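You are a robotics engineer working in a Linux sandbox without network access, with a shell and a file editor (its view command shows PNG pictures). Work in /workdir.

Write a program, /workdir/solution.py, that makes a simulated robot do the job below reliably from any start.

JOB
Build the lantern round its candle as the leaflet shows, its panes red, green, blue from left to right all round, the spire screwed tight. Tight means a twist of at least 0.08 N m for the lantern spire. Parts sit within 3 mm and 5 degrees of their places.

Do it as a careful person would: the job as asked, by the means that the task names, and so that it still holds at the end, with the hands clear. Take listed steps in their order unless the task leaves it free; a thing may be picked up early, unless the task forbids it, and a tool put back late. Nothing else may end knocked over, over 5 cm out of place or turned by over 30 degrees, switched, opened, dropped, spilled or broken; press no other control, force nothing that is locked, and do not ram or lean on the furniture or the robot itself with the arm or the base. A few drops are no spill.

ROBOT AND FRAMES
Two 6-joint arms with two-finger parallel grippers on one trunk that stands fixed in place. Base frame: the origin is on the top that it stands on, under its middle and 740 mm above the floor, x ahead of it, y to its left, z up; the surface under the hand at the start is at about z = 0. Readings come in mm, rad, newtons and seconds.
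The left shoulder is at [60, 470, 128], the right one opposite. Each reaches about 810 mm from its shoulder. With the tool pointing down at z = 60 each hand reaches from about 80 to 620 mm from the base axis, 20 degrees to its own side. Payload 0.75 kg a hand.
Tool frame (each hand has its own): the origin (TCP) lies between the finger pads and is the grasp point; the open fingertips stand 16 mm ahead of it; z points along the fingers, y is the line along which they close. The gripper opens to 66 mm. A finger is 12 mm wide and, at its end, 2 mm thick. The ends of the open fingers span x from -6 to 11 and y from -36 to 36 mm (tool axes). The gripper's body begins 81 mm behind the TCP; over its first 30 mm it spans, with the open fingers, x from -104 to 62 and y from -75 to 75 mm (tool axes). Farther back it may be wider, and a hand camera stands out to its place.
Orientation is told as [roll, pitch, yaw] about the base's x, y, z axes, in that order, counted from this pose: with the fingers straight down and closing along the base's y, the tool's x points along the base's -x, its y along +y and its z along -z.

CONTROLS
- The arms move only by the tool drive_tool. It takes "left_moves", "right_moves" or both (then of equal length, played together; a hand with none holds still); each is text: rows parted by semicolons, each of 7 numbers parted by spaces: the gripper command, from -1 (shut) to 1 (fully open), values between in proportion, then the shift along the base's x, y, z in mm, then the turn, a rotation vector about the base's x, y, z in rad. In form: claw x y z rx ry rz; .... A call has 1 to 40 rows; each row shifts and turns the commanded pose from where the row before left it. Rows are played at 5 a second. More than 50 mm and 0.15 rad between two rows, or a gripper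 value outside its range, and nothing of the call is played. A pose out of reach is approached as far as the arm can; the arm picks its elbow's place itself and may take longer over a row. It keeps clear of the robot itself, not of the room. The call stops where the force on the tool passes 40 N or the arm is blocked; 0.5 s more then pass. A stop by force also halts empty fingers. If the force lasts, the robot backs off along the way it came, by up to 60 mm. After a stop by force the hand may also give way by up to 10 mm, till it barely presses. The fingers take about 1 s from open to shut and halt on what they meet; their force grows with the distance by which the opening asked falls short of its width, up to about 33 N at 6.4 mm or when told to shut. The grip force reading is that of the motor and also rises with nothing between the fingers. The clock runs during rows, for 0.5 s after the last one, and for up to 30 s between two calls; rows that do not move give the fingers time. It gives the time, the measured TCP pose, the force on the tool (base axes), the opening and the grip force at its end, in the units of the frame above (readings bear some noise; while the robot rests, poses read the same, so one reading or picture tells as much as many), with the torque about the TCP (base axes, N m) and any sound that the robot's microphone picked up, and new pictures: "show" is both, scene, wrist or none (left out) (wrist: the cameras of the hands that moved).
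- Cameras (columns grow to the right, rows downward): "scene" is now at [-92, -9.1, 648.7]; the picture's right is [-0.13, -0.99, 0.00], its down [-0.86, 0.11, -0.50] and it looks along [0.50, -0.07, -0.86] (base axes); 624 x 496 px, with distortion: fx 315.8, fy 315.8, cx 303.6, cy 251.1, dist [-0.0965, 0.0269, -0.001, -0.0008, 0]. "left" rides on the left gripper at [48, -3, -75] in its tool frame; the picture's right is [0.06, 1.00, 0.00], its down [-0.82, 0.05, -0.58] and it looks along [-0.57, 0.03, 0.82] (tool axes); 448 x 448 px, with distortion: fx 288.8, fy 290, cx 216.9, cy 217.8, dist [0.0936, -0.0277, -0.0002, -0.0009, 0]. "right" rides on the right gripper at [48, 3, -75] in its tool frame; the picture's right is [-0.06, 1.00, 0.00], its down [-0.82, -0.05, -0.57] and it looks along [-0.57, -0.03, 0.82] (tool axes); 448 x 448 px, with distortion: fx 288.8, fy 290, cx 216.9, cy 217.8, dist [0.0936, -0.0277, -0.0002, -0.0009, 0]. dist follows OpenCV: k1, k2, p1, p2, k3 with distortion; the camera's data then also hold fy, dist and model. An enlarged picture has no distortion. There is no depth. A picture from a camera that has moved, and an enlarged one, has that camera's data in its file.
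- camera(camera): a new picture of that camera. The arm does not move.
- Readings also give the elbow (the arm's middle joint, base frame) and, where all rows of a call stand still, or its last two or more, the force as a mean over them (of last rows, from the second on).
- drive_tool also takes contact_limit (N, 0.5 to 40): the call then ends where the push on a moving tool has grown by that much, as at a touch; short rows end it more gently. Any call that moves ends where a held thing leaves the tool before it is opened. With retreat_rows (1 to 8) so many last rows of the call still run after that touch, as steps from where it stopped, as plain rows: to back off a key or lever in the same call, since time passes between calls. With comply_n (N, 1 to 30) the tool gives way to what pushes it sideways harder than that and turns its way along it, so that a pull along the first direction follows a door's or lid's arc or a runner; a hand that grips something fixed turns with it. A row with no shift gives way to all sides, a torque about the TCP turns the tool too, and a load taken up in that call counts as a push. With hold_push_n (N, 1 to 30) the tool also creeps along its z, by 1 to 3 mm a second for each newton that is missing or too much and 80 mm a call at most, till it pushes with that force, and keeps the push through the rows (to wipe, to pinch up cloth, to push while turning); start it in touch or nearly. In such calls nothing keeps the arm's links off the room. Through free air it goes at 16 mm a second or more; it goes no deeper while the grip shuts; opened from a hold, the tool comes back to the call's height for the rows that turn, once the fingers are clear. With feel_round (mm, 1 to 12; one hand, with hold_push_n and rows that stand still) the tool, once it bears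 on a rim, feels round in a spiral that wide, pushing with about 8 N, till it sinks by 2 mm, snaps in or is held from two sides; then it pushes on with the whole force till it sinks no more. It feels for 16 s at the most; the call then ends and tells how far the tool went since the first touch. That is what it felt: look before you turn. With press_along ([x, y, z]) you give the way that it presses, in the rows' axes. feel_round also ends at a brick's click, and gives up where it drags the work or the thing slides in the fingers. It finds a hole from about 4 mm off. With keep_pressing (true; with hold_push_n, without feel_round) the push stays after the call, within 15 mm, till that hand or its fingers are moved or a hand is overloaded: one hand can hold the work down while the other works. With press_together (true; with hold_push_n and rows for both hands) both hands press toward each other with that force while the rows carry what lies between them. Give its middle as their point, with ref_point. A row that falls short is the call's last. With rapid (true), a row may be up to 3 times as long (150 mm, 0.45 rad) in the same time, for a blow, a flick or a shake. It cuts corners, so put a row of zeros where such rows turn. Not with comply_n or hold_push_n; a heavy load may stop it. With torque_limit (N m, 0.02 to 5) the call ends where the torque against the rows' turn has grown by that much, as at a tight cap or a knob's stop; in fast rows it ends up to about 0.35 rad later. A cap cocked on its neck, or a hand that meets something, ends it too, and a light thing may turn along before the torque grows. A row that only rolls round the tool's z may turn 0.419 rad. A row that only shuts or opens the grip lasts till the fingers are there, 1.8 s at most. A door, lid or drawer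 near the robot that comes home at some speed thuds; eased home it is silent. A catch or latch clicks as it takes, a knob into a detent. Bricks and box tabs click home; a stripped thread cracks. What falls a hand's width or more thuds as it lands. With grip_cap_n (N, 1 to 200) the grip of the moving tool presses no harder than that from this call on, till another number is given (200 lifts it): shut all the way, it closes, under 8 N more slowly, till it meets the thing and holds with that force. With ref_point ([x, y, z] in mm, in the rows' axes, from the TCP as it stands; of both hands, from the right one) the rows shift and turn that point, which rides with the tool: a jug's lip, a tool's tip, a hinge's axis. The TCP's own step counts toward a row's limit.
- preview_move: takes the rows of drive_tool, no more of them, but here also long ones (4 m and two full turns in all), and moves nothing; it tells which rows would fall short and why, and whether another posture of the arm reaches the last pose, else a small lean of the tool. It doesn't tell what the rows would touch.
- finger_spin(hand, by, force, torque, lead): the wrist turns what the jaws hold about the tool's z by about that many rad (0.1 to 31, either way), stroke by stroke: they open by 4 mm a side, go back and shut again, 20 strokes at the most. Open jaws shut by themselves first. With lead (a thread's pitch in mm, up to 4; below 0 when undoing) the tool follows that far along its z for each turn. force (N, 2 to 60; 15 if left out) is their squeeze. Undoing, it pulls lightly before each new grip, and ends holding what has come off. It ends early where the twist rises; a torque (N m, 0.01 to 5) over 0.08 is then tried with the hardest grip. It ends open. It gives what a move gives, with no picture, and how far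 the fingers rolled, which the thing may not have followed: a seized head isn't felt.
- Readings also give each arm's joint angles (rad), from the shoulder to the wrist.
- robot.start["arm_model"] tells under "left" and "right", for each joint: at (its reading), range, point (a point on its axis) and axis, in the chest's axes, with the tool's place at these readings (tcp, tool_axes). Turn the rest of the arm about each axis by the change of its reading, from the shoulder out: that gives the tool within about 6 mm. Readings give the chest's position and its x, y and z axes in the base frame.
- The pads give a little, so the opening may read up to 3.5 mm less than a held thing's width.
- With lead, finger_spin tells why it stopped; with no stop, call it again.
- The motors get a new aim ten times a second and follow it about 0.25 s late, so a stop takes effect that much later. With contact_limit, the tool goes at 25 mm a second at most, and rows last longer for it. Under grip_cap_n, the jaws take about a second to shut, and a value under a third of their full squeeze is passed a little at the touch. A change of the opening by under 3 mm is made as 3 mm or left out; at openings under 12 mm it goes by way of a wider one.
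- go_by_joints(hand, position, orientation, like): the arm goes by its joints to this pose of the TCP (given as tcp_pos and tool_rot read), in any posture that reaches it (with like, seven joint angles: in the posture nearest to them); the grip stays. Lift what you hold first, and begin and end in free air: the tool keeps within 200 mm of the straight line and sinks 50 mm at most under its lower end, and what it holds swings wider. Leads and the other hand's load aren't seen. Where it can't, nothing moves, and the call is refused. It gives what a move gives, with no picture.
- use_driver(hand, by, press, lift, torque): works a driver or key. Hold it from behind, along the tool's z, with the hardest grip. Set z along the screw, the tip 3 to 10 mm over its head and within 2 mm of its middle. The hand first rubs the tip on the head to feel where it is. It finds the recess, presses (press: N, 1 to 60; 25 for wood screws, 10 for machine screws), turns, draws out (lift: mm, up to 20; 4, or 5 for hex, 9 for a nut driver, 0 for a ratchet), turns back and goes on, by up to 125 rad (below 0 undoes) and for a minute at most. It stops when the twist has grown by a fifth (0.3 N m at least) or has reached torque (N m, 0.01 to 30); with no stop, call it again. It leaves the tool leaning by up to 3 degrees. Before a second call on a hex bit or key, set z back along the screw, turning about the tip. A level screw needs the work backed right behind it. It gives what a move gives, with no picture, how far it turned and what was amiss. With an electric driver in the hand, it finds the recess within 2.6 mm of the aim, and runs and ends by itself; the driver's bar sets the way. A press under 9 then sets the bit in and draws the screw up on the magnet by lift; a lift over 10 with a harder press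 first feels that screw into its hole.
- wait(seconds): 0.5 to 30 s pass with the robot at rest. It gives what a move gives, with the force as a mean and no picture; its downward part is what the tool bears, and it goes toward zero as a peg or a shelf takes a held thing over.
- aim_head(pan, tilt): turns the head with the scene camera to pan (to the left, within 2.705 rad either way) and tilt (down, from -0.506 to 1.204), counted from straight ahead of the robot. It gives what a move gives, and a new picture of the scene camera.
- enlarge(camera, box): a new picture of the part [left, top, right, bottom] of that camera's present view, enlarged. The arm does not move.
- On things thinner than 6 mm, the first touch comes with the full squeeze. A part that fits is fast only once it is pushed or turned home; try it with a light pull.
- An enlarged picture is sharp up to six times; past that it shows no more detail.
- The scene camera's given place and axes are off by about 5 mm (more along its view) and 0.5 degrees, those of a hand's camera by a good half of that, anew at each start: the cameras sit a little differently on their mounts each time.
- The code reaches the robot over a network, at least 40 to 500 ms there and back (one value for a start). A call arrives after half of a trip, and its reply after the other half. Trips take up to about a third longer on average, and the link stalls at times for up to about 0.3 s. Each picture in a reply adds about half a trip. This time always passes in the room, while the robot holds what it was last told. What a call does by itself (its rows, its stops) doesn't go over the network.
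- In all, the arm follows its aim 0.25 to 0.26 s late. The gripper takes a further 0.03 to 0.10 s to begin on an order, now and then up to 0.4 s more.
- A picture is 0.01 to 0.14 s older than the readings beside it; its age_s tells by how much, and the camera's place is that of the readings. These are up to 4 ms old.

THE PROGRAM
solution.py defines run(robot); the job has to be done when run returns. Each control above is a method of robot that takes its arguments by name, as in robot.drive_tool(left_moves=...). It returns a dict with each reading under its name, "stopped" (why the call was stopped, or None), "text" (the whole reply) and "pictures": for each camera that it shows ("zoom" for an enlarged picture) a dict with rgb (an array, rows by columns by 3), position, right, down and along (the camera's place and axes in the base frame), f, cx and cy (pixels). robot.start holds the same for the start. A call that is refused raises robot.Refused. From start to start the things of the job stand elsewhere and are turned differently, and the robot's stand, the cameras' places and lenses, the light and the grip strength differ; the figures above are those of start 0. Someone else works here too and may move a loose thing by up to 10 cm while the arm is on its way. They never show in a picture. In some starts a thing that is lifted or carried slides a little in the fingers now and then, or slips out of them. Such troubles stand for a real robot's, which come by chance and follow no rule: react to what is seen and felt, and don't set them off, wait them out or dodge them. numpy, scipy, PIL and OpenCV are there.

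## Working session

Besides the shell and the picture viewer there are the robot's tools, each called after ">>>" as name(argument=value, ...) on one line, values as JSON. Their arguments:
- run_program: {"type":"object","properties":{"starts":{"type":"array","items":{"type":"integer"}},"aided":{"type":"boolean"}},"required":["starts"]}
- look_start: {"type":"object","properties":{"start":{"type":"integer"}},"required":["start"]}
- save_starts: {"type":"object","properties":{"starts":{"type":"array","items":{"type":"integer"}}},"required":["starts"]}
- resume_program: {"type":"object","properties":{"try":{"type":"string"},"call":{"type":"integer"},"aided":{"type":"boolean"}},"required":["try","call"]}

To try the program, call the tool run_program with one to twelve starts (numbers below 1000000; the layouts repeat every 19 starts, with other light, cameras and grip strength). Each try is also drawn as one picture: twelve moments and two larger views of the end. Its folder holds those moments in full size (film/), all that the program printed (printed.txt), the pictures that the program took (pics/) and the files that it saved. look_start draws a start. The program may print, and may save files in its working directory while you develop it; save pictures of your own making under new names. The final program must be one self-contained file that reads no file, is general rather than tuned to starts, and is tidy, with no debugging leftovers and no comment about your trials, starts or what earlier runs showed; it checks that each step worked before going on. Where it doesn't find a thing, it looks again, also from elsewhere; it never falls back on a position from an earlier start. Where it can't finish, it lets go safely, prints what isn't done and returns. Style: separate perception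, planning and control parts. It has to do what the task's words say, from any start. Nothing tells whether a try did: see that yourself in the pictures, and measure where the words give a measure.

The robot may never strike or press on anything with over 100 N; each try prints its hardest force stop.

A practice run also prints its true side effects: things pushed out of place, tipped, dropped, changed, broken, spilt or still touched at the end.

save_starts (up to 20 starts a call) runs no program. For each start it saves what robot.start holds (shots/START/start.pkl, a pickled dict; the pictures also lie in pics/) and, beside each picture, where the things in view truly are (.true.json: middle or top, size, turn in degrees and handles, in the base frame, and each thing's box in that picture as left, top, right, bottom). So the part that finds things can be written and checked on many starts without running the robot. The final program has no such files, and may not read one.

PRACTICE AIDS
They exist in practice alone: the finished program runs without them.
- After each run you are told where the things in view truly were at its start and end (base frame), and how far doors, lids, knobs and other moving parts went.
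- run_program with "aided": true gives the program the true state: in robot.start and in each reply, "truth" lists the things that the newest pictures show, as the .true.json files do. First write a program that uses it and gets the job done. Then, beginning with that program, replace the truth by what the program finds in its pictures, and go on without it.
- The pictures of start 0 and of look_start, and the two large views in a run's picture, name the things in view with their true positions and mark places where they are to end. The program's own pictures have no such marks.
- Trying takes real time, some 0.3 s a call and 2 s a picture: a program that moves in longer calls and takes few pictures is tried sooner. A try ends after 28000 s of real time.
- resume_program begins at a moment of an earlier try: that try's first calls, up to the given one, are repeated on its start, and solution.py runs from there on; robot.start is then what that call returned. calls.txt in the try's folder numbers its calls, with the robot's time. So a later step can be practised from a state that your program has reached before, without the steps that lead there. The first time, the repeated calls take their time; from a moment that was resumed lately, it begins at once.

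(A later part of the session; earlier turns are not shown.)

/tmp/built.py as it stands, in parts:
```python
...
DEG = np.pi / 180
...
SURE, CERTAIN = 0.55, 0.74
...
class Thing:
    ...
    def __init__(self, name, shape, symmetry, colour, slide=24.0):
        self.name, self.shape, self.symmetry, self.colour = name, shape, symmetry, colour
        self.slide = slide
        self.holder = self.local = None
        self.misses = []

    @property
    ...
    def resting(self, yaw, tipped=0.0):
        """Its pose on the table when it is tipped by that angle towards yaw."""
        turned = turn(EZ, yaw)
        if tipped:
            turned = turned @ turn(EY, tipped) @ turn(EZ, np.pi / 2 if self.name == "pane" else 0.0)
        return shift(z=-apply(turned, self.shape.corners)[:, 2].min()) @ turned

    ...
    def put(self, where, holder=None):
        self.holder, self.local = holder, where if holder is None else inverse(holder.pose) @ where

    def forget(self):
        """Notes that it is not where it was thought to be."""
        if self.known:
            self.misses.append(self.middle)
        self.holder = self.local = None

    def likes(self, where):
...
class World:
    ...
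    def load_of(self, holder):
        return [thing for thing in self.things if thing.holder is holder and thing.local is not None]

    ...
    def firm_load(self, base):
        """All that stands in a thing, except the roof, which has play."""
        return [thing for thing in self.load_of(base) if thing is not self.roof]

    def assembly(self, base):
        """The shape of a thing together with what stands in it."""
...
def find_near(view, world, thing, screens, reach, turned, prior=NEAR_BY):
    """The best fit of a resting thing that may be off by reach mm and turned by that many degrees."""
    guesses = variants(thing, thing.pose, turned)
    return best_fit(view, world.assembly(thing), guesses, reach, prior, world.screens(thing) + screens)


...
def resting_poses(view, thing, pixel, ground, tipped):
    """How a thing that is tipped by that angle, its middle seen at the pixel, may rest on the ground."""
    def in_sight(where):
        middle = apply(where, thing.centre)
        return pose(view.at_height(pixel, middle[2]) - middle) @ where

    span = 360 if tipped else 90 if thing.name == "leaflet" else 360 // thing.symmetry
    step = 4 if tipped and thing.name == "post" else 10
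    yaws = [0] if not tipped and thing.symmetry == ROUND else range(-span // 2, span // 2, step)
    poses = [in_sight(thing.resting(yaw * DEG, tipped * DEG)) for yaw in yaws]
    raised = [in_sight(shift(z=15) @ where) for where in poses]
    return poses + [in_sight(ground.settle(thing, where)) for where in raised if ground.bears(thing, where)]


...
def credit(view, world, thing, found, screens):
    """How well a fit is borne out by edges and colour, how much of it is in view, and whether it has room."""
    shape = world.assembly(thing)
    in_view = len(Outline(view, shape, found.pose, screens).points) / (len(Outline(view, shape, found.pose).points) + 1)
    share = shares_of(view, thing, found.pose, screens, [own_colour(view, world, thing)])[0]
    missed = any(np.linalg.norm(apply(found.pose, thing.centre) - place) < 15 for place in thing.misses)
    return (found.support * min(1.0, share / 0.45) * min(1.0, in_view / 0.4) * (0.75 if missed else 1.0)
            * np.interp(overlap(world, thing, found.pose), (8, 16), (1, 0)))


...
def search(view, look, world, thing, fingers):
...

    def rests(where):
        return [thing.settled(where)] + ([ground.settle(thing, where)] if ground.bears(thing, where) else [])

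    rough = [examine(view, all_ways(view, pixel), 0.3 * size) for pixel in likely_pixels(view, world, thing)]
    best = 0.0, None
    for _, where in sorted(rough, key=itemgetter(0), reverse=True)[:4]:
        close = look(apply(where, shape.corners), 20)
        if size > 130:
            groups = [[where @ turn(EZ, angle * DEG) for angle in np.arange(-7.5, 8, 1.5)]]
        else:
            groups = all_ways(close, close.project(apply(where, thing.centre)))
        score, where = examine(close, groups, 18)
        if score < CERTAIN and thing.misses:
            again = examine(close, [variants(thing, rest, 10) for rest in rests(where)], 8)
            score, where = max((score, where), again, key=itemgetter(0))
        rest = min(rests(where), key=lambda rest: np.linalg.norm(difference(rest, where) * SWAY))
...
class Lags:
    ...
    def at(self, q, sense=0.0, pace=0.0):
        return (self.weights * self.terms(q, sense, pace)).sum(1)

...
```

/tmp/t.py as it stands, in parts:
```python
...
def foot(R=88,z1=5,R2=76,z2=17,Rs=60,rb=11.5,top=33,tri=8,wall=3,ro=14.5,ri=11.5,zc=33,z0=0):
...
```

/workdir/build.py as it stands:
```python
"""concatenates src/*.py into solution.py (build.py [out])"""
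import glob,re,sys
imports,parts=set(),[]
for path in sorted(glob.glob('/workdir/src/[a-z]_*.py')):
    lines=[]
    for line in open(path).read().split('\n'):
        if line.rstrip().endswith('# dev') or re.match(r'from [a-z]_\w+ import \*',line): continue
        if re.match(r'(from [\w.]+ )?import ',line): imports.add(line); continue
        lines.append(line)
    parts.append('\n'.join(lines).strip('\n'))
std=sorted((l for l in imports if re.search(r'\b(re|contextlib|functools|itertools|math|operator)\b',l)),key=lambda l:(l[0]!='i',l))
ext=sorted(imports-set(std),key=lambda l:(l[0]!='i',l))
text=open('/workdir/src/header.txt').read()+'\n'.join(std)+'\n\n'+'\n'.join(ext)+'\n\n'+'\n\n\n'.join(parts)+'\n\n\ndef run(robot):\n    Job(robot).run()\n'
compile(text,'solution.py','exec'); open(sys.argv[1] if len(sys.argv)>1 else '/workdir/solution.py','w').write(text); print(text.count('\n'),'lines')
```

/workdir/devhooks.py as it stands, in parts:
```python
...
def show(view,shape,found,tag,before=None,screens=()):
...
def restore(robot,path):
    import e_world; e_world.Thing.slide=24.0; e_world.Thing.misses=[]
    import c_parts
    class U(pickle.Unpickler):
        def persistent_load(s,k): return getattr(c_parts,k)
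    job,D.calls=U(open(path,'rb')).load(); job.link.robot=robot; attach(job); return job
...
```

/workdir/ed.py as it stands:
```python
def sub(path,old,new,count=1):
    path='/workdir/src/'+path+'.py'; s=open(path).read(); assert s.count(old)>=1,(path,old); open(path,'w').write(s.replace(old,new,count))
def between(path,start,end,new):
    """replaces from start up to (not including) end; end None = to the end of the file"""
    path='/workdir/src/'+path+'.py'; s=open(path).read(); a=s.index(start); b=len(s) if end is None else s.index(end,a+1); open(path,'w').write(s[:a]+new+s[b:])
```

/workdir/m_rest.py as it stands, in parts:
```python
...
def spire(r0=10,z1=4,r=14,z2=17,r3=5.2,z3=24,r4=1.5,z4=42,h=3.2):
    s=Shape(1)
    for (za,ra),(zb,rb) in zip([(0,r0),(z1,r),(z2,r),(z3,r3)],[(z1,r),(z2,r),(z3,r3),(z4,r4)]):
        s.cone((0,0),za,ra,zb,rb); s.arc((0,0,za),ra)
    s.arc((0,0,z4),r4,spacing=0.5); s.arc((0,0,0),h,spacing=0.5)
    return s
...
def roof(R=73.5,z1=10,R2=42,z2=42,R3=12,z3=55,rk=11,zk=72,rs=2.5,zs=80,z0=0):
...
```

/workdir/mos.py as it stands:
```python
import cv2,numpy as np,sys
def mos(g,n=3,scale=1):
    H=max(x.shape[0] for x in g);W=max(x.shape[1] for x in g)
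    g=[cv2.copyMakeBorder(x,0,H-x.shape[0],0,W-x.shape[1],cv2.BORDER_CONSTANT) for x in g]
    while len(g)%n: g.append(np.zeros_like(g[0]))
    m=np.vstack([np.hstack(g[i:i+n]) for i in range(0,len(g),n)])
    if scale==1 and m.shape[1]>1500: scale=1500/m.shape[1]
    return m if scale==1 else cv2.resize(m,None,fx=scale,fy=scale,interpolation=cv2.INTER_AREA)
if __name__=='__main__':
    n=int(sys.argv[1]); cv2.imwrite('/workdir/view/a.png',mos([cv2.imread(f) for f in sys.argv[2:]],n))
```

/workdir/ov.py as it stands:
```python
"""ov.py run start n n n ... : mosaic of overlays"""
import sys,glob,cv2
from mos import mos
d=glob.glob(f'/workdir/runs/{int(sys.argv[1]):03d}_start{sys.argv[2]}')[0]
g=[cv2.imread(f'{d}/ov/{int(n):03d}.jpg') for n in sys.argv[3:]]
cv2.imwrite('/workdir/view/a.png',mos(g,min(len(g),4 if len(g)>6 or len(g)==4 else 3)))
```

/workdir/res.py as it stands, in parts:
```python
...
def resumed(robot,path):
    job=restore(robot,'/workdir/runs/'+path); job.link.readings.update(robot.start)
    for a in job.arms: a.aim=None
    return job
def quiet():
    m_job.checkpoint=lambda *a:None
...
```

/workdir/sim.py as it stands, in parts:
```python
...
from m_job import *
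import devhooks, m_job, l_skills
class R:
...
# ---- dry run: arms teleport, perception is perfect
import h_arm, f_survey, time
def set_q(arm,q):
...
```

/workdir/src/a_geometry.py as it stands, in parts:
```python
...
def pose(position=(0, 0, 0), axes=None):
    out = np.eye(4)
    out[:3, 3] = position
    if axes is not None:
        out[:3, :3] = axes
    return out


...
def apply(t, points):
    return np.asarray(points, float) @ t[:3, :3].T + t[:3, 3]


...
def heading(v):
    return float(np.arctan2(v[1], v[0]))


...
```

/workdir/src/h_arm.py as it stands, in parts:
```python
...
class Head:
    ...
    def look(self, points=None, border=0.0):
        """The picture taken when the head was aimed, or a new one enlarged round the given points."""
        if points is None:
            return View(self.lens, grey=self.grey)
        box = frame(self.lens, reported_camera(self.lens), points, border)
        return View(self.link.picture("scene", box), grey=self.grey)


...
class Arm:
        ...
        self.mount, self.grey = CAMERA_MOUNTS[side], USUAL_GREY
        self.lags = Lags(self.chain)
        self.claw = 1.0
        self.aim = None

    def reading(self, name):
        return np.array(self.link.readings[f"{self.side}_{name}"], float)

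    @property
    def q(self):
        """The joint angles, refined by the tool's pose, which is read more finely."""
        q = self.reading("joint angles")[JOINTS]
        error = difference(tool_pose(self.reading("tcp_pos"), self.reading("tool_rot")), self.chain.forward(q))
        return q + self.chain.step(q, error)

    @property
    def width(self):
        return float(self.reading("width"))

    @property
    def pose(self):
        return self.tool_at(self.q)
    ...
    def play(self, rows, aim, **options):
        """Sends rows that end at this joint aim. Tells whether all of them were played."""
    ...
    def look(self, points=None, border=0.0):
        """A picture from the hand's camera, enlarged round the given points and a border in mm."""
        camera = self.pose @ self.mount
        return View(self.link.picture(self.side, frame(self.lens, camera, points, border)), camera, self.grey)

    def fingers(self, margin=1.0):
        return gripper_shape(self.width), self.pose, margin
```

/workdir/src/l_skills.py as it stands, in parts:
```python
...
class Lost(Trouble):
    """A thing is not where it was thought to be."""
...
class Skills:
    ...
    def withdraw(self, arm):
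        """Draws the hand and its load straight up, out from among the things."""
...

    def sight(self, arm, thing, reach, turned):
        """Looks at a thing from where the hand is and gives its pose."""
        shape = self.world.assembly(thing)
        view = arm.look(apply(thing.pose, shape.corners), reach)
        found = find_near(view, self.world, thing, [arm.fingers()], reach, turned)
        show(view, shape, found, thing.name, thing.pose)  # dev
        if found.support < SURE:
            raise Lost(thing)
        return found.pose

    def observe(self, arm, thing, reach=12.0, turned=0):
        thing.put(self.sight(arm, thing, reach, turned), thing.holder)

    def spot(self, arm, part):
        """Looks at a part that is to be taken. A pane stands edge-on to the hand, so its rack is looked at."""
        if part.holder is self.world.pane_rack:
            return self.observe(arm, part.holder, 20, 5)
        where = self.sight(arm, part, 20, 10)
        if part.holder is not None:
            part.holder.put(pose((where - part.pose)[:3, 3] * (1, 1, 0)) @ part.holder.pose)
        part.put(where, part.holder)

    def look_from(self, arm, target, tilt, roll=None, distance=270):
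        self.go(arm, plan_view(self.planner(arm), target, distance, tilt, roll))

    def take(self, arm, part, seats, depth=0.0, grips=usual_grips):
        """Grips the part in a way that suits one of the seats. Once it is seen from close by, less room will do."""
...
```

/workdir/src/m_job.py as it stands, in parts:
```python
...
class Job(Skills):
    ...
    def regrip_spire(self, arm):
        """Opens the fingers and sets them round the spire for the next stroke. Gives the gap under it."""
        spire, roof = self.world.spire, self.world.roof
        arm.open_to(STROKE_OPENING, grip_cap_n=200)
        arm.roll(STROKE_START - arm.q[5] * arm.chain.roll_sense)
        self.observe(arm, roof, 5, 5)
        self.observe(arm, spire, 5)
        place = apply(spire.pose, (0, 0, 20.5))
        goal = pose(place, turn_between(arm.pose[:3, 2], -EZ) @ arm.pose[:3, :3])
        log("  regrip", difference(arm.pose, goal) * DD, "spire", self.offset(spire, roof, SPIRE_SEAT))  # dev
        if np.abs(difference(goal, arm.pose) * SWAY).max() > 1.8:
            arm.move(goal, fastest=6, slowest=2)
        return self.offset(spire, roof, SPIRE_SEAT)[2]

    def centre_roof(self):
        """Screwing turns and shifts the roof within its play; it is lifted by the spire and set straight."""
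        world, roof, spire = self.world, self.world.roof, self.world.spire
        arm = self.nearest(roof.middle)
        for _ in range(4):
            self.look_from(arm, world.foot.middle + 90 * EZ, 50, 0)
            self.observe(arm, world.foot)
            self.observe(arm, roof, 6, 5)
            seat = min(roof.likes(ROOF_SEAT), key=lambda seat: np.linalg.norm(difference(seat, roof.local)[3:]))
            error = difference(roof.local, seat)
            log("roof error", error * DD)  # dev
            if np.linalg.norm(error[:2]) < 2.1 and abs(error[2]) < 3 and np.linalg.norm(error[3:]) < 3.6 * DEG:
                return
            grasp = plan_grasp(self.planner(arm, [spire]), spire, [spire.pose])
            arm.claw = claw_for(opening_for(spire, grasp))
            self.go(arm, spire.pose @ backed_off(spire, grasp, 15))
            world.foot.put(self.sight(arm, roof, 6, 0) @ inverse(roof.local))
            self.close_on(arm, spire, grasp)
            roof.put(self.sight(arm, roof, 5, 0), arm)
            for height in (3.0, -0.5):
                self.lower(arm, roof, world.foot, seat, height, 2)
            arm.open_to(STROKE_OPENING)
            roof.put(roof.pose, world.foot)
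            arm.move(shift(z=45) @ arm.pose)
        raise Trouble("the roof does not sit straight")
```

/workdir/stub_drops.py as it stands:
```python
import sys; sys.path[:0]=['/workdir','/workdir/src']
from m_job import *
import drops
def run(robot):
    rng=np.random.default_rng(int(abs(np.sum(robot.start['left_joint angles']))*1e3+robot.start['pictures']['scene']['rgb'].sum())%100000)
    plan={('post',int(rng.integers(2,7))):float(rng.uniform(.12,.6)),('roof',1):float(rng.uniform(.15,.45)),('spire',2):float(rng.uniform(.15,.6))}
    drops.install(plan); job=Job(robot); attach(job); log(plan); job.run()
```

```bash
cd /workdir; for s in 401 404 410; do echo == $s; grep -n -B4 -A6 "TROUBLE" runs/061_start$s/log.txt | cut -c1-170 | head -42; done
```

```text
== 401
262- 615.0 c326   seen [ 1.53 -0.27 82.25]
263- 619.1 c327   lower 1.00 [ 1.37 -0.14  0.89] [1.  1.6 3. ]
264- 622.3 c330 [87] pane sup 0.68 n 97 [-20.92  -5.11   2.32  -0.04  -0.49  -0.15]
265- 622.3 c330   seated [-20.92  -5.11   2.32]
266: 622.3 c330 TROUBLE the pane is not where it was
267- 622.3 c330   from check_seat < insert < fit < fit_pane < <lambda>
268- 636.4 c337 [88] foot sup 0.83 n 1224 [13.49  1.42  0.29  0.07 -0.03 -1.26]
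269- 636.4 c338 [89] place pane 0.96 0.93 sup 0.96 n 55 [ 0.53 -0.26  0.16 -0.19 -0.05 -0.28]
270- 636.4 c338 [90] place pane 0.00 0.00 sup 0.25 n 8 [ 4.06 -6.42  0.02  0.05 -0.05 -6.25]
271- 636.4 c338 found pane [182.93   6.28  79.47] 0.31 foot
272- 636.4 c338 == slide in pane 5 (green)
--
368- 882.5 c479   regrip [ 4.62  0.8   1.01  0.04 -0.32  0.  ] spire [0.14 0.17 0.15]
369- 886.9 c481 CHECKPOINT 16 call 481
370- 886.9 c481 == centre the roof
371- 892.3 c484 [130] foot sup 0.44 n 211 [11.    6.06  0.37  0.03 -0.59  0.07]
372: 892.3 c484 TROUBLE the foot is not where it was
373- 892.3 c484   from sight < observe < centre_roof
374- 901.9 c490 [131] search foot [0.43 0.45 0.   0.36] sup 0.34 n 0 
375- 901.9 c491 [132] search foot [0.43 0.45 0.   0.36] sup 0.34 n 0 
376- 901.9 c492 [133] search foot [0.43 0.45 0.   0.36] sup 0.16 n 0 
377- 901.9 c493 [134] search foot [0.43 0.45 0.   0.36] sup 0.00 n 0 
378- 916.3 c495 [135] search foot [0.42 0.41 0.02] sup 0.35 n 0 
--
381- 928.3 c499 [138] search foot [0.41 0.4  0.29 0.38] sup 0.36 n 0 
382- 928.3 c500 [139] search foot [0.41 0.4  0.29 0.38] sup 0.36 n 0 
383- 928.3 c501 [140] search foot [0.41 0.4  0.29 0.38] sup 0.18 n 0 
384- 928.3 c502 [141] search foot [0.41 0.4  0.29 0.38] sup 0.18 n 0 
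385: 928.3 c502 TROUBLE the foot is not where it was
386- 928.3 c502   from survey
387- 945.0 c506 [142] search foot [0.43 0.44 0.02 0.35] sup 0.34 n 0 
388- 945.0 c507 [143] search foot [0.43 0.44 0.02 0.35] sup 0.34 n 0 
389- 945.0 c508 [144] search foot [0.43 0.44 0.02 0.35] sup 0.15 n 0 
390- 945.0 c509 [145] search foot [0.43 0.44 0.02 0.35] sup 0.00 n 0 
391- 958.7 c511 [146] search foot [0.42 0.21 0.01] sup 0.35 n 0 
--
394- 968.6 c515 [149] search foot [0.4  0.4  0.3  0.34] sup 0.36 n 0 
395- 968.6 c516 [150] search foot [0.4  0.4  0.3  0.34] sup 0.36 n 0 
396- 968.6 c517 [151] search foot [0.4  0.4  0.3  0.34] sup 0.31 n 0 
397- 968.6 c518 [152] search foot [0.4  0.4  0.3  0.34] sup 0.18 n 0 
398: 968.6 c518 TROUBLE the foot is not where it was
399- 968.6 c518   from survey
== 404
25-  86.8 c31   calibration [0.95 0.89 0.92]
26-  96.8 c34   calibration [0.95 0.89 0.92 0.98]
27-  96.8 c34 calibrated left [-3.44 -7.05 12.95 19.75 10.62  3.33] misfit 1.24
28- 103.8 c37 [8] foot sup 0.16 n 110 [24.04 19.52  1.2   1.57  0.08  0.11]
29: 103.8 c37 TROUBLE the foot is not where it was
30- 103.8 c37   from sight < spot < take < slide_foot < prepare_site
31- 113.7 c43 [9] search foot [0.86] sup 0.96 n 0 
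32- 113.7 c43 found foot [322.54  64.67  16.5 ] 0.00 
33- 113.7 c43 == bring the foot within reach of both hands
34- 113.7 c43 site [322.54  64.67 250.   -25.  ] 28.91
35- 124.4 c47   grey [109. 111. 116.]
== 410
30- 101.8 c37 calibrated left [  6.     8.69  -7.26 -58.72  42.74  -9.68] misfit 0.63
31- 106.9 c40 [11] spire sup 0.91 n 294 [-5.21  6.71 -0.42  0.11  0.07  0.24]
32- 106.9 c40 lay out left 26 [array([185., 165.]), array([230., 150.]), array([140., 165.])]
33- 116.4 c43 [12] spire sup 0.00 n 1 [  1.98 -26.08  -0.01   0.     0.01   1.48]
34: 116.4 c43 TROUBLE the spire is not where it was
35- 116.4 c43   from sight < spot < take < lay_out < stand < clear_way < prepare_site
36- 126.0 c49 [13] search spire [0.7  0.67 0.58 0.61 0.38 0.53] sup 0.88 n 0 
37- 126.0 c49 found spire [206.82 147.9   14.03] 89.90 
38- 126.0 c49 == bring the foot within reach of both hands
39- 126.0 c49 site [ 195.04 -105.35  175.    -25.  ] -0.00
40- 144.6 c53   grey [125. 129. 132.]
```

```bash
cd /workdir; python ov.py 61 401 87 88 130 131 128 129; sed -n 245,263p runs/061_start401/log.txt | cut -c1-150; sed -n 272,368p runs/061_start401/log.txt | grep -n "foot\|roof\|==" | cut -c1-130 | head -40
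```

```text
 595.8 c311   over [  0.2    1.24 102.  ]
 597.1 c312   over [ -0.83   0.64 100.82]
 598.5 c313   over [  0.27  -1.48 101.54]
 599.6 c314   over [  0.85  -0.2  102.28]
 601.5 c315   lower 89.00 [ 0.31  0.92 88.98] [1.1 5.9 3.1]
 603.0 c316   lower 83.50 [ 0.46  0.52 83.26] [1.3 6.3 4.2]
 603.0 c317 [83] held pane sup 0.93 n 215 [ 2.67  0.28 -0.83  0.13 -1.4  -0.08]
 603.0 c317   colour green [0.   0.65 0.  ]
 603.0 c317   seen [ 3.12  0.14 82.43]
 608.0 c321 [84] held pane sup 0.91 n 236 [-2.71 -0.3   0.9  -0.13  1.39  0.16]
 608.0 c321   colour green [0.   0.65 0.  ]
 608.0 c322 [85] foot sup 0.89 n 1072 [-0.52  0.22 -0.69 -0.14 -0.08  0.1 ]
 611.4 c323   over [  0.16   0.44 104.72]
 613.5 c324   lower 89.00 [ 0.14  0.35 89.61] [ 2.3 10.4  2.6]
 615.0 c325   lower 83.50 [ 0.02  0.06 82.91] [ 1.7 10.6  3.3]
 615.0 c326 [86] held pane sup 0.91 n 210 [ 1.55  0.06 -0.65 -0.   -0.6  -0.1 ]
 615.0 c326   colour green [0.   0.68 0.  ]
 615.0 c326   seen [ 1.53 -0.27 82.25]
 619.1 c327   lower 1.00 [ 1.37 -0.14  0.89] [1.  1.6 3. ]
1: 636.4 c338 == slide in pane 5 (green)
3: 636.4 c338 == slide in pane 6 (blue)
9: 658.8 c350 [93] foot sup 0.88 n 760 [-12.29  -1.01   1.7    0.26   0.03   0.98]
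18: 671.3 c359 [96] foot sup 0.85 n 787 [-0.51 -0.31 -0.8  -0.13  0.04  0.2 ]
29: 685.2 c367 == put the roof on
30: 690.0 c370 [99] roof sup 0.91 n 547 [ 1.13  2.78  2.36  0.24 -0.21  0.2 ]
31: 693.0 c371 at roof [ 0.49  0.39 -0.2   0.25 -0.08 -0.04] tilt 12.56
33: 702.3 c376 [100] held roof sup 0.90 n 342 [-0.6  -2.17 -5.37 -1.22  0.23  1.81]
36: 707.4 c379 [101] held roof sup 0.89 n 337 [ 0.01  0.03 -0.01 -0.01 -0.01  0.  ]
39: 712.7 c383 [102] roof sup 0.90 n 500 [-0.57  0.48 -0.26 -0.08 -0.14 -0.01]
42: 712.7 c383 == screw the spire tight
54: 767.4 c411 [109] roof sup 0.92 n 392 [10.3  -0.55  0.41 -0.21  0.26 -1.49]
60: 776.5 c417 [110] roof sup 0.92 n 253 [-0.17  0.46  0.09 -0.17 -0.03  0.14]
61: 779.0 c420 [111] roof sup 0.91 n 253 [-0.04  0.45  2.73 -0.53 -0.19  0.08]
63: 787.3 c425 [112] roof sup 0.81 n 335 [-0.09  0.54  0.1   0.15 -0.08 -0.25]
67: 797.7 c432 [114] roof sup 0.89 n 518 [ 0.76 -0.41  0.05  0.   -0.19 -3.04]
71: 808.0 c439 [116] roof sup 0.89 n 509 [ 0.09  0.46  0.11  0.01  0.04 -0.54]
75: 818.4 c446 [118] roof sup 0.90 n 520 [-0.28  0.28 -0.29 -0.06 -0.08  0.5 ]
79: 829.0 c453 [120] roof sup 0.86 n 476 [ 0.53  0.27  0.45  0.05  0.14 -0.61]
83: 838.2 c459 [122] roof sup 0.88 n 494 [-0.41 -0.32 -0.48 -0.01  0.09  0.07]
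87: 847.3 c465 [124] roof sup 0.89 n 513 [ 0.54 -0.08  0.06 -0.03 -0.08  0.3 ]
91: 857.6 c472 [126] roof sup 0.90 n 498 [-0.25  0.33 -0.13  0.    0.03  0.3 ]
95: 882.5 c478 [128] roof sup 0.92 n 526 [ 0.   -0.68  0.19  0.04  0.08 -0.23]
```

View /workdir/view/a.png

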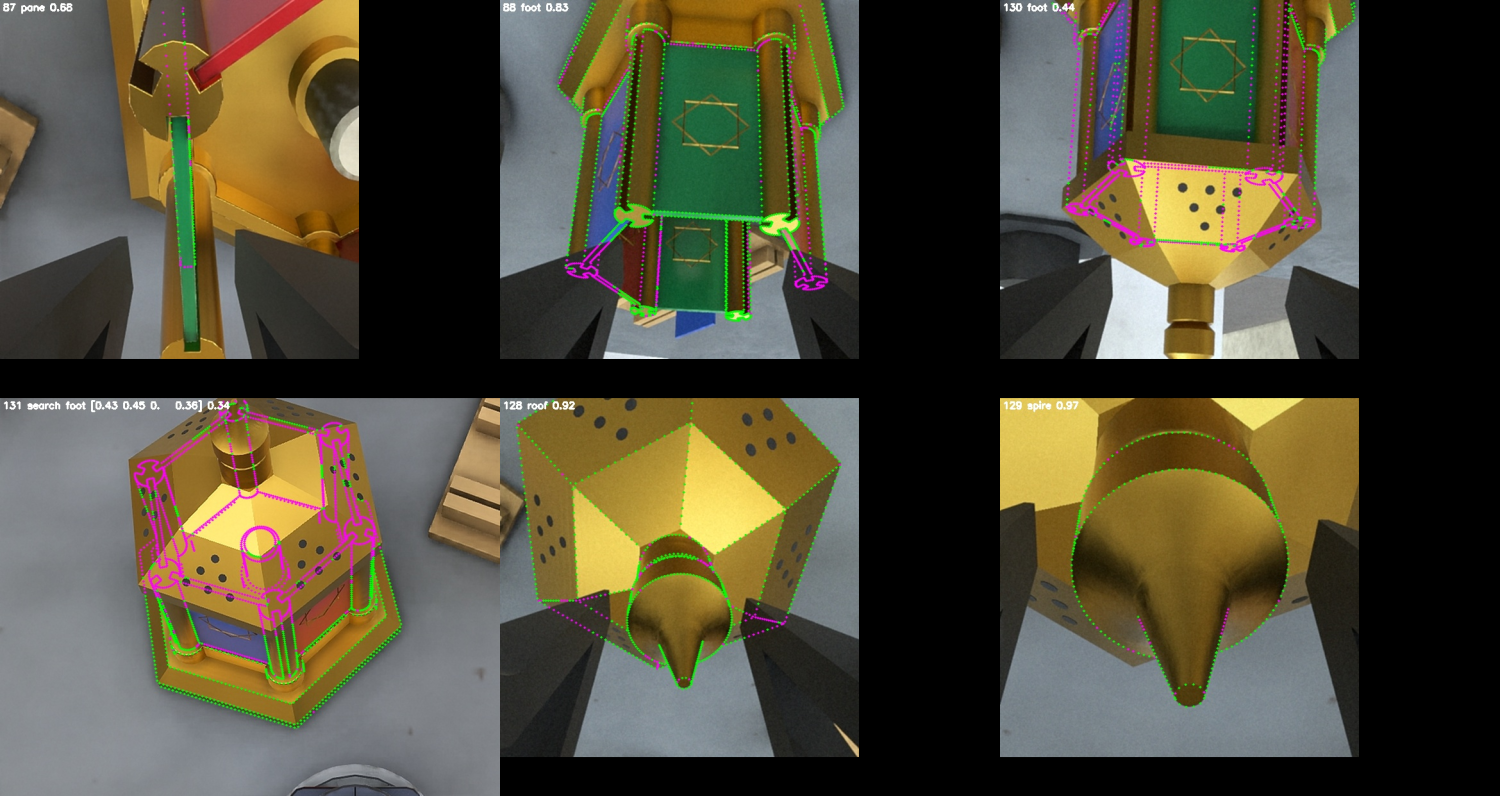

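```bash
cd /workdir; cat > e7.py <<'E'
from ed import *
between('l_skills','    def sight(','    def look_from','''    def sight(self, arm, thing, reach, turned):
        """Looks at a thing from where the hand is and gives its pose. A large thing gets a second, wider look."""
        shape = self.world.assembly(thing)
        for within in (reach, 30) if thing.large else (reach,):
            view = arm.look(apply(thing.pose, shape.corners), within)
            found = find_near(view, self.world, thing, [arm.fingers()], within, turned)
            show(view, shape, found, thing.name, thing.pose)  # dev
            if found.support >= SURE:
                return found.pose
        raise Lost(thing)

    def observe(self, arm, thing, reach=12.0, turned=0):
        """Notes where a thing is seen; what it stands in has shifted with it."""
        where, base = self.sight(arm, thing, reach, turned), thing.holder
        if base is not None:
            base.put(pose((where - thing.pose)[:3, 3] * (1, 1, 0)) @ base.pose, base.holder)
        thing.put(where, base)

    def spot(self, arm, part):
        """Looks at a part that is to be taken. A pane stands edge-on to the hand, so its rack is looked at."""
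        if part.holder is self.world.pane_rack:
            self.observe(arm, part.holder, 20, 5)
        else:
            self.observe(arm, part, 20, 10)

''')
sub('e_world','''    @property
    def lying(self):''','''    @property
    def large(self):
        return np.ptp(self.shape.bounds, axis=0).max() > 130

    @property
    def lying(self):''')
sub('e_world','''        """All that stands in a thing, except the roof, which has play."""
        return [thing for thing in self.load_of(base) if thing is not self.roof]''','''        """All that stands in a thing. The roof has play, so it counts only while the lantern is searched for."""
        return [thing for thing in self.load_of(base) if thing is not self.roof or not base.known]''')
sub('f_survey','        if size > 130:','        if thing.large:')
sub('m_job','''        self.observe(arm, spire, 5)
''','''        spire.put(self.sight(arm, spire, 5, 0), roof)
''')
sub('m_job','''            self.observe(arm, roof, 6, 5)
''','''            roof.put(self.sight(arm, roof, 6, 5), world.foot)
''')
E
python e7.py; python lint.py; grep -n "observe(" src/*.py | cut -c1-140; cat res.py; grep -n "CHECKPOINT" runs/061_start401/log.txt | tail -3
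```

```text
2533 lines
unused: []
unknown attributes: set()
long lines: []
src/l_skills.py:113:    def observe(self, arm, thing, reach=12.0, turned=0):
src/l_skills.py:123:            self.observe(arm, part.holder, 20, 5)
src/l_skills.py:125:            self.observe(arm, part, 20, 10)
src/l_skills.py:210:        self.observe(arm, foot, 15, 25)
src/l_skills.py:238:        self.observe(arm, part, 12, 10)
src/l_skills.py:253:            self.observe(arm, base)
src/m_job.py:110:                    self.observe(arm, base, 20, 10)
src/m_job.py:314:        self.observe(arm, roof, 5, 5)
src/m_job.py:329:            self.observe(arm, world.foot)
"""dev: resume helpers"""
import sys; sys.path[:0]=['/workdir','/workdir/src']
from m_job import *
import m_job
def resumed(robot,path):
    job=restore(robot,'/workdir/runs/'+path); job.link.readings.update(robot.start)
    for a in job.arms: a.aim=None
    return job
def quiet():
    m_job.checkpoint=lambda *a:None
def try_undo(job):
    robot=job.link.robot; arm=job.nearest(job.world.roof.middle); spire=job.world.spire
    if not job.tight: return
    grasp=plan_grasp(job.planner(arm,[spire]),spire,[spire.pose]); arm.claw=claw_for(44); job.go(arm,spire.pose@backed_off(spire,grasp,15)); job.regrip_spire(arm)
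    for tq in (0.08,0.08,0.1,0.2):
        r=robot.finger_spin(hand=arm.side,by=-0.6,torque=tq); print(tq,r['stopped'],r['fingers rolled'],r['strokes']); job.link.readings.update(r); arm.aim=None; arm.claw=1.0; print(job.regrip_spire(arm))
299: 685.2 c367 CHECKPOINT 14 call 367
312: 712.7 c383 CHECKPOINT 15 call 383
369: 886.9 c481 CHECKPOINT 16 call 481
```

```bash
cd /workdir; cat > solution.py <<'E'
import sys; sys.path[:0]=['/workdir','/workdir/src']
from res import *
def run(robot):
    job=resumed(robot,'061_start401/ck/16.pkl'); quiet(); job.withdraw(job.arms[0]); job.world.foot.forget(); job.run()
E
```

```text
(no output)
```

>>> resume_program(try="061_start401", call=481)

```text
start 401: the program ran to its end; ended at 1302 s after 160 calls; force stops 0; side effects: none; picture: runs/062_start401/film.png
truly, at the start (base frame, mm): lantern foot middle [211.0, 90.0, 17.0], turned 52.0 degrees; candle stub middle [458.0, 276.0, 30.0], turned 98.0 degrees; lantern post middle [340.0, 412.0, 66.0], turned -16.0 degrees; lantern post middle [324.0, 354.0, 66.0], turned -16.0 degrees; lantern post middle [308.0, 296.0, 66.0], turned -16.0 degrees; lantern post middle [397.0, 396.0, 66.0], turned -16.0 degrees; lantern post middle [381.0, 338.0, 66.0], turned -16.0 degrees; lantern post middle [365.0, 280.0, 66.0], turned -16.0 degrees; red pane middle [182.0, -171.0, 57.0], turned -112.0 degrees; green pane middle [216.0, -274.0, 57.0], turned -112.0 degrees; blue pane middle [213.0, -96.0, 57.0], turned -112.0 degrees; red pane middle [278.0, -122.0, 57.0], turned -112.0 degrees; green pane middle [151.0, -247.0, 57.0], turned -112.0 degrees; blue pane middle [247.0, -198.0, 57.0], turned -112.0 degrees; lantern roof middle [505.0, -114.0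, 40.0], turned 20.0 degrees; lantern spire middle [195.0, 354.0, 14.0], turned -179.0 degrees
truly, at the end (base frame, mm): lantern foot middle [166.0, 55.0, 17.0], turned 43.0 degrees; candle stub middle [166.0, 55.0, 46.0], turned 110.0 degrees; lantern post middle [183.0, 112.0, 73.0], turned -166.0 degrees; lantern post middle [224.0, 69.0, 73.0], turned 13.0 degrees; lantern post middle [207.0, 11.0, 73.0], turned -47.0 degrees; lantern post middle [125.0, 99.0, 73.0], turned -107.0 degrees; lantern post middle [108.0, 41.0, 73.0], turned -46.0 degrees; lantern post middle [149.0, -2.0, 73.0], turned -107.0 degrees; red pane middle [128.0, 19.0, 80.0], turned -47.0 degrees; blue pane middle [117.0, 69.0, 80.0], turned -107.0 degrees; lantern roof middle [166.0, 55.0, 160.0], turned 40.0 degrees; lantern spire middle [166.0, 55.0, 212.0], turned 138.0 degrees; post block middle [352.0, 346.0, 13.0], turned -105.0 degrees; pane block middle [212.0, -184.0, 14.0], turned -112.0 degrees
Trouble: the foot is not where it was.
Trouble: the foot is not where it was.
Trouble: the foot is not where it was.
Trouble: the foot is not where it was.
Trouble: the foot is not where it was.
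Trouble: the foot is not where it was.
Trouble: the foot is not where it was.
Trouble: the foot is not where it was.
Trouble: the foot is not where it was.
Trouble: the foot is not where it was.
Not done: find the parts; bring the foot within reach of both hands; set the candle in its cup; set post 1 in its socket; set post 2 in its socket; set post 3 in its socket; set post 4 in its socket; set post 5 in its socket; set post 6 in its socket; slide in pane 1 (red); slide in pane 2 (green); slide in pane 3 (blue); slide in pane 4 (red); slide in pane 5 (green); slide in pane 6 (blue); put the roof on; screw the spire tight; centre the roof
```

```bash
cd /workdir; head -14 runs/062_start401/log.txt | cut -c1-150; ls runs/062_start401/ov | head -3; python ov.py 62 401 1 2 5 8
```

```text
 886.9 c481 == find the parts
 893.9 c485 [1] search foot [0.53 0.55 0.35 0.31] sup 0.49 n 0 
 893.9 c486 [2] search foot [0.53 0.55 0.35 0.31] sup 0.48 n 0 
 893.9 c487 [3] search foot [0.53 0.55 0.35 0.31] sup 0.25 n 0 
 893.9 c488 [4] search foot [0.53 0.55 0.35 0.31] sup 0.24 n 0 
 908.5 c490 [5] search foot [0.54 0.46 0.01] sup 0.49 n 0 
 908.5 c491 [6] search foot [0.54 0.46 0.01] sup 0.35 n 0 
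 908.5 c492 [7] search foot [0.54 0.46 0.01] sup 0.00 n 0 
 920.3 c494 [8] search foot [0.54 0.54 0.39 0.4 ] sup 0.48 n 0 
 920.3 c495 [9] search foot [0.54 0.54 0.39 0.4 ] sup 0.49 n 0 
 920.3 c496 [10] search foot [0.54 0.54 0.39 0.4 ] sup 0.48 n 0 
 920.3 c497 [11] search foot [0.54 0.54 0.39 0.4 ] sup 0.47 n 0 
 920.3 c497 TROUBLE the foot is not where it was
 920.3 c497   from survey
001.jpg
001.pkl
002.jpg
```

View /workdir/view/a.png

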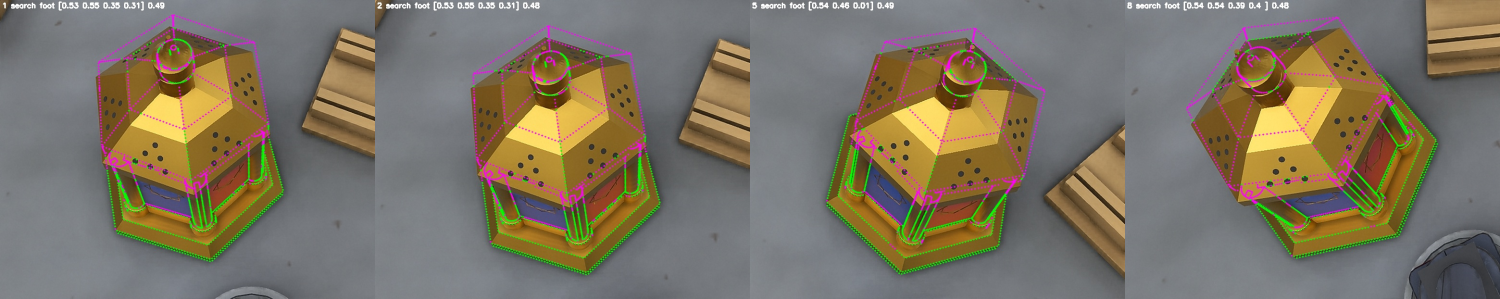

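```bash
cd /workdir; cat > e8.py <<'E'
from ed import *
sub('e_world','''        self.misses = []
''','''        self.misses, self.last_yaw = [], 0.0
''')
sub('e_world','''            self.misses.append(self.middle)
''','''            self.misses.append(self.middle)
            self.last_yaw = heading(self.pose[:3, 0])
''')
sub('f_survey','thing.resting(yaw * DEG, tipped * DEG)) for yaw in yaws]','thing.resting(thing.last_yaw + yaw * DEG, tipped * DEG)) for yaw in yaws]')
sub('f_survey','''    missed = any(np.linalg.norm(apply(found.pose, thing.centre) - place) < 15 for place in thing.misses)
''','''    middle = apply(found.pose, thing.centre)
    missed = not thing.large and any(np.linalg.norm(middle - place) < 15 for place in thing.misses)
''')
E
python e8.py; python lint.py; sed -i 's/e_world.Thing.misses=\[\]/e_world.Thing.misses=[]; e_world.Thing.last_yaw=0.0/' devhooks.py
```

```text
2535 lines
unused: []
unknown attributes: set()
long lines: []
```

>>> resume_program(try="061_start401", call=481)

```text
start 401: the program ran to its end; ended at 965 s after 36 calls; force stops 0; side effects: none; picture: runs/063_start401/film.png
truly, at the start (base frame, mm): lantern foot middle [211.0, 90.0, 17.0], turned 52.0 degrees; candle stub middle [458.0, 276.0, 30.0], turned 98.0 degrees; lantern post middle [340.0, 412.0, 66.0], turned -16.0 degrees; lantern post middle [324.0, 354.0, 66.0], turned -16.0 degrees; lantern post middle [308.0, 296.0, 66.0], turned -16.0 degrees; lantern post middle [397.0, 396.0, 66.0], turned -16.0 degrees; lantern post middle [381.0, 338.0, 66.0], turned -16.0 degrees; lantern post middle [365.0, 280.0, 66.0], turned -16.0 degrees; red pane middle [182.0, -171.0, 57.0], turned -112.0 degrees; green pane middle [216.0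, -274.0, 57.0], turned -112.0 degrees; blue pane middle [213.0, -96.0, 57.0], turned -112.0 degrees; red pane middle [278.0, -122.0, 57.0], turned -112.0 degrees; green pane middle [151.0, -247.0, 57.0], turned -112.0 degrees; blue pane middle [247.0, -198.0, 57.0], turned -112.0 degrees; lantern roof middle [505.0, -114.0, 40.0], turned 20.0 degrees; lantern spire middle [195.0, 354.0, 14.0], turned -179.0 degrees
truly, at the end (base frame, mm): lantern foot middle [166.0, 55.0, 17.0], turned 43.0 degrees; lantern post middle [183.0, 113.0, 73.0], turned -166.0 degrees; lantern post middle [224.0, 69.0, 73.0], turned 13.0 degrees; lantern post middle [125.0, 99.0, 73.0], turned -107.0 degrees; lantern post middle [108.0, 41.0, 73.0], turned -46.0 degrees; lantern post middle [149.0, -2.0, 73.0], turned -107.0 degrees; red pane middle [204.0, 90.0, 80.0], turned 133.0 degrees; green pane middle [154.0, 106.0, 80.0], turned 14.0 degrees; red pane middle [128.0, 19.0, 80.0], turned -47.0 degrees; blue pane middle [117.0, 70.0, 80.0], turned -106.0 degrees; lantern roof middle [165.0, 55.0, 160.0], turned 43.0 degrees; lantern spire middle [165.0, 55.0, 212.0], turned 141.0 degrees; post block middle [352.0, 346.0, 13.0], turned -105.0 degrees; pane block middle [212.0, -184.0, 14.0], turned -112.0 degrees; leaflet middle [599.0, 295.0, 133.0], turned -94.0 degrees
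The lantern is built.
```

```bash
cd /workdir; cp stub_drops.py solution.py; rm -rf src_063; cp -r src src_063
```

```text
(no output)
```

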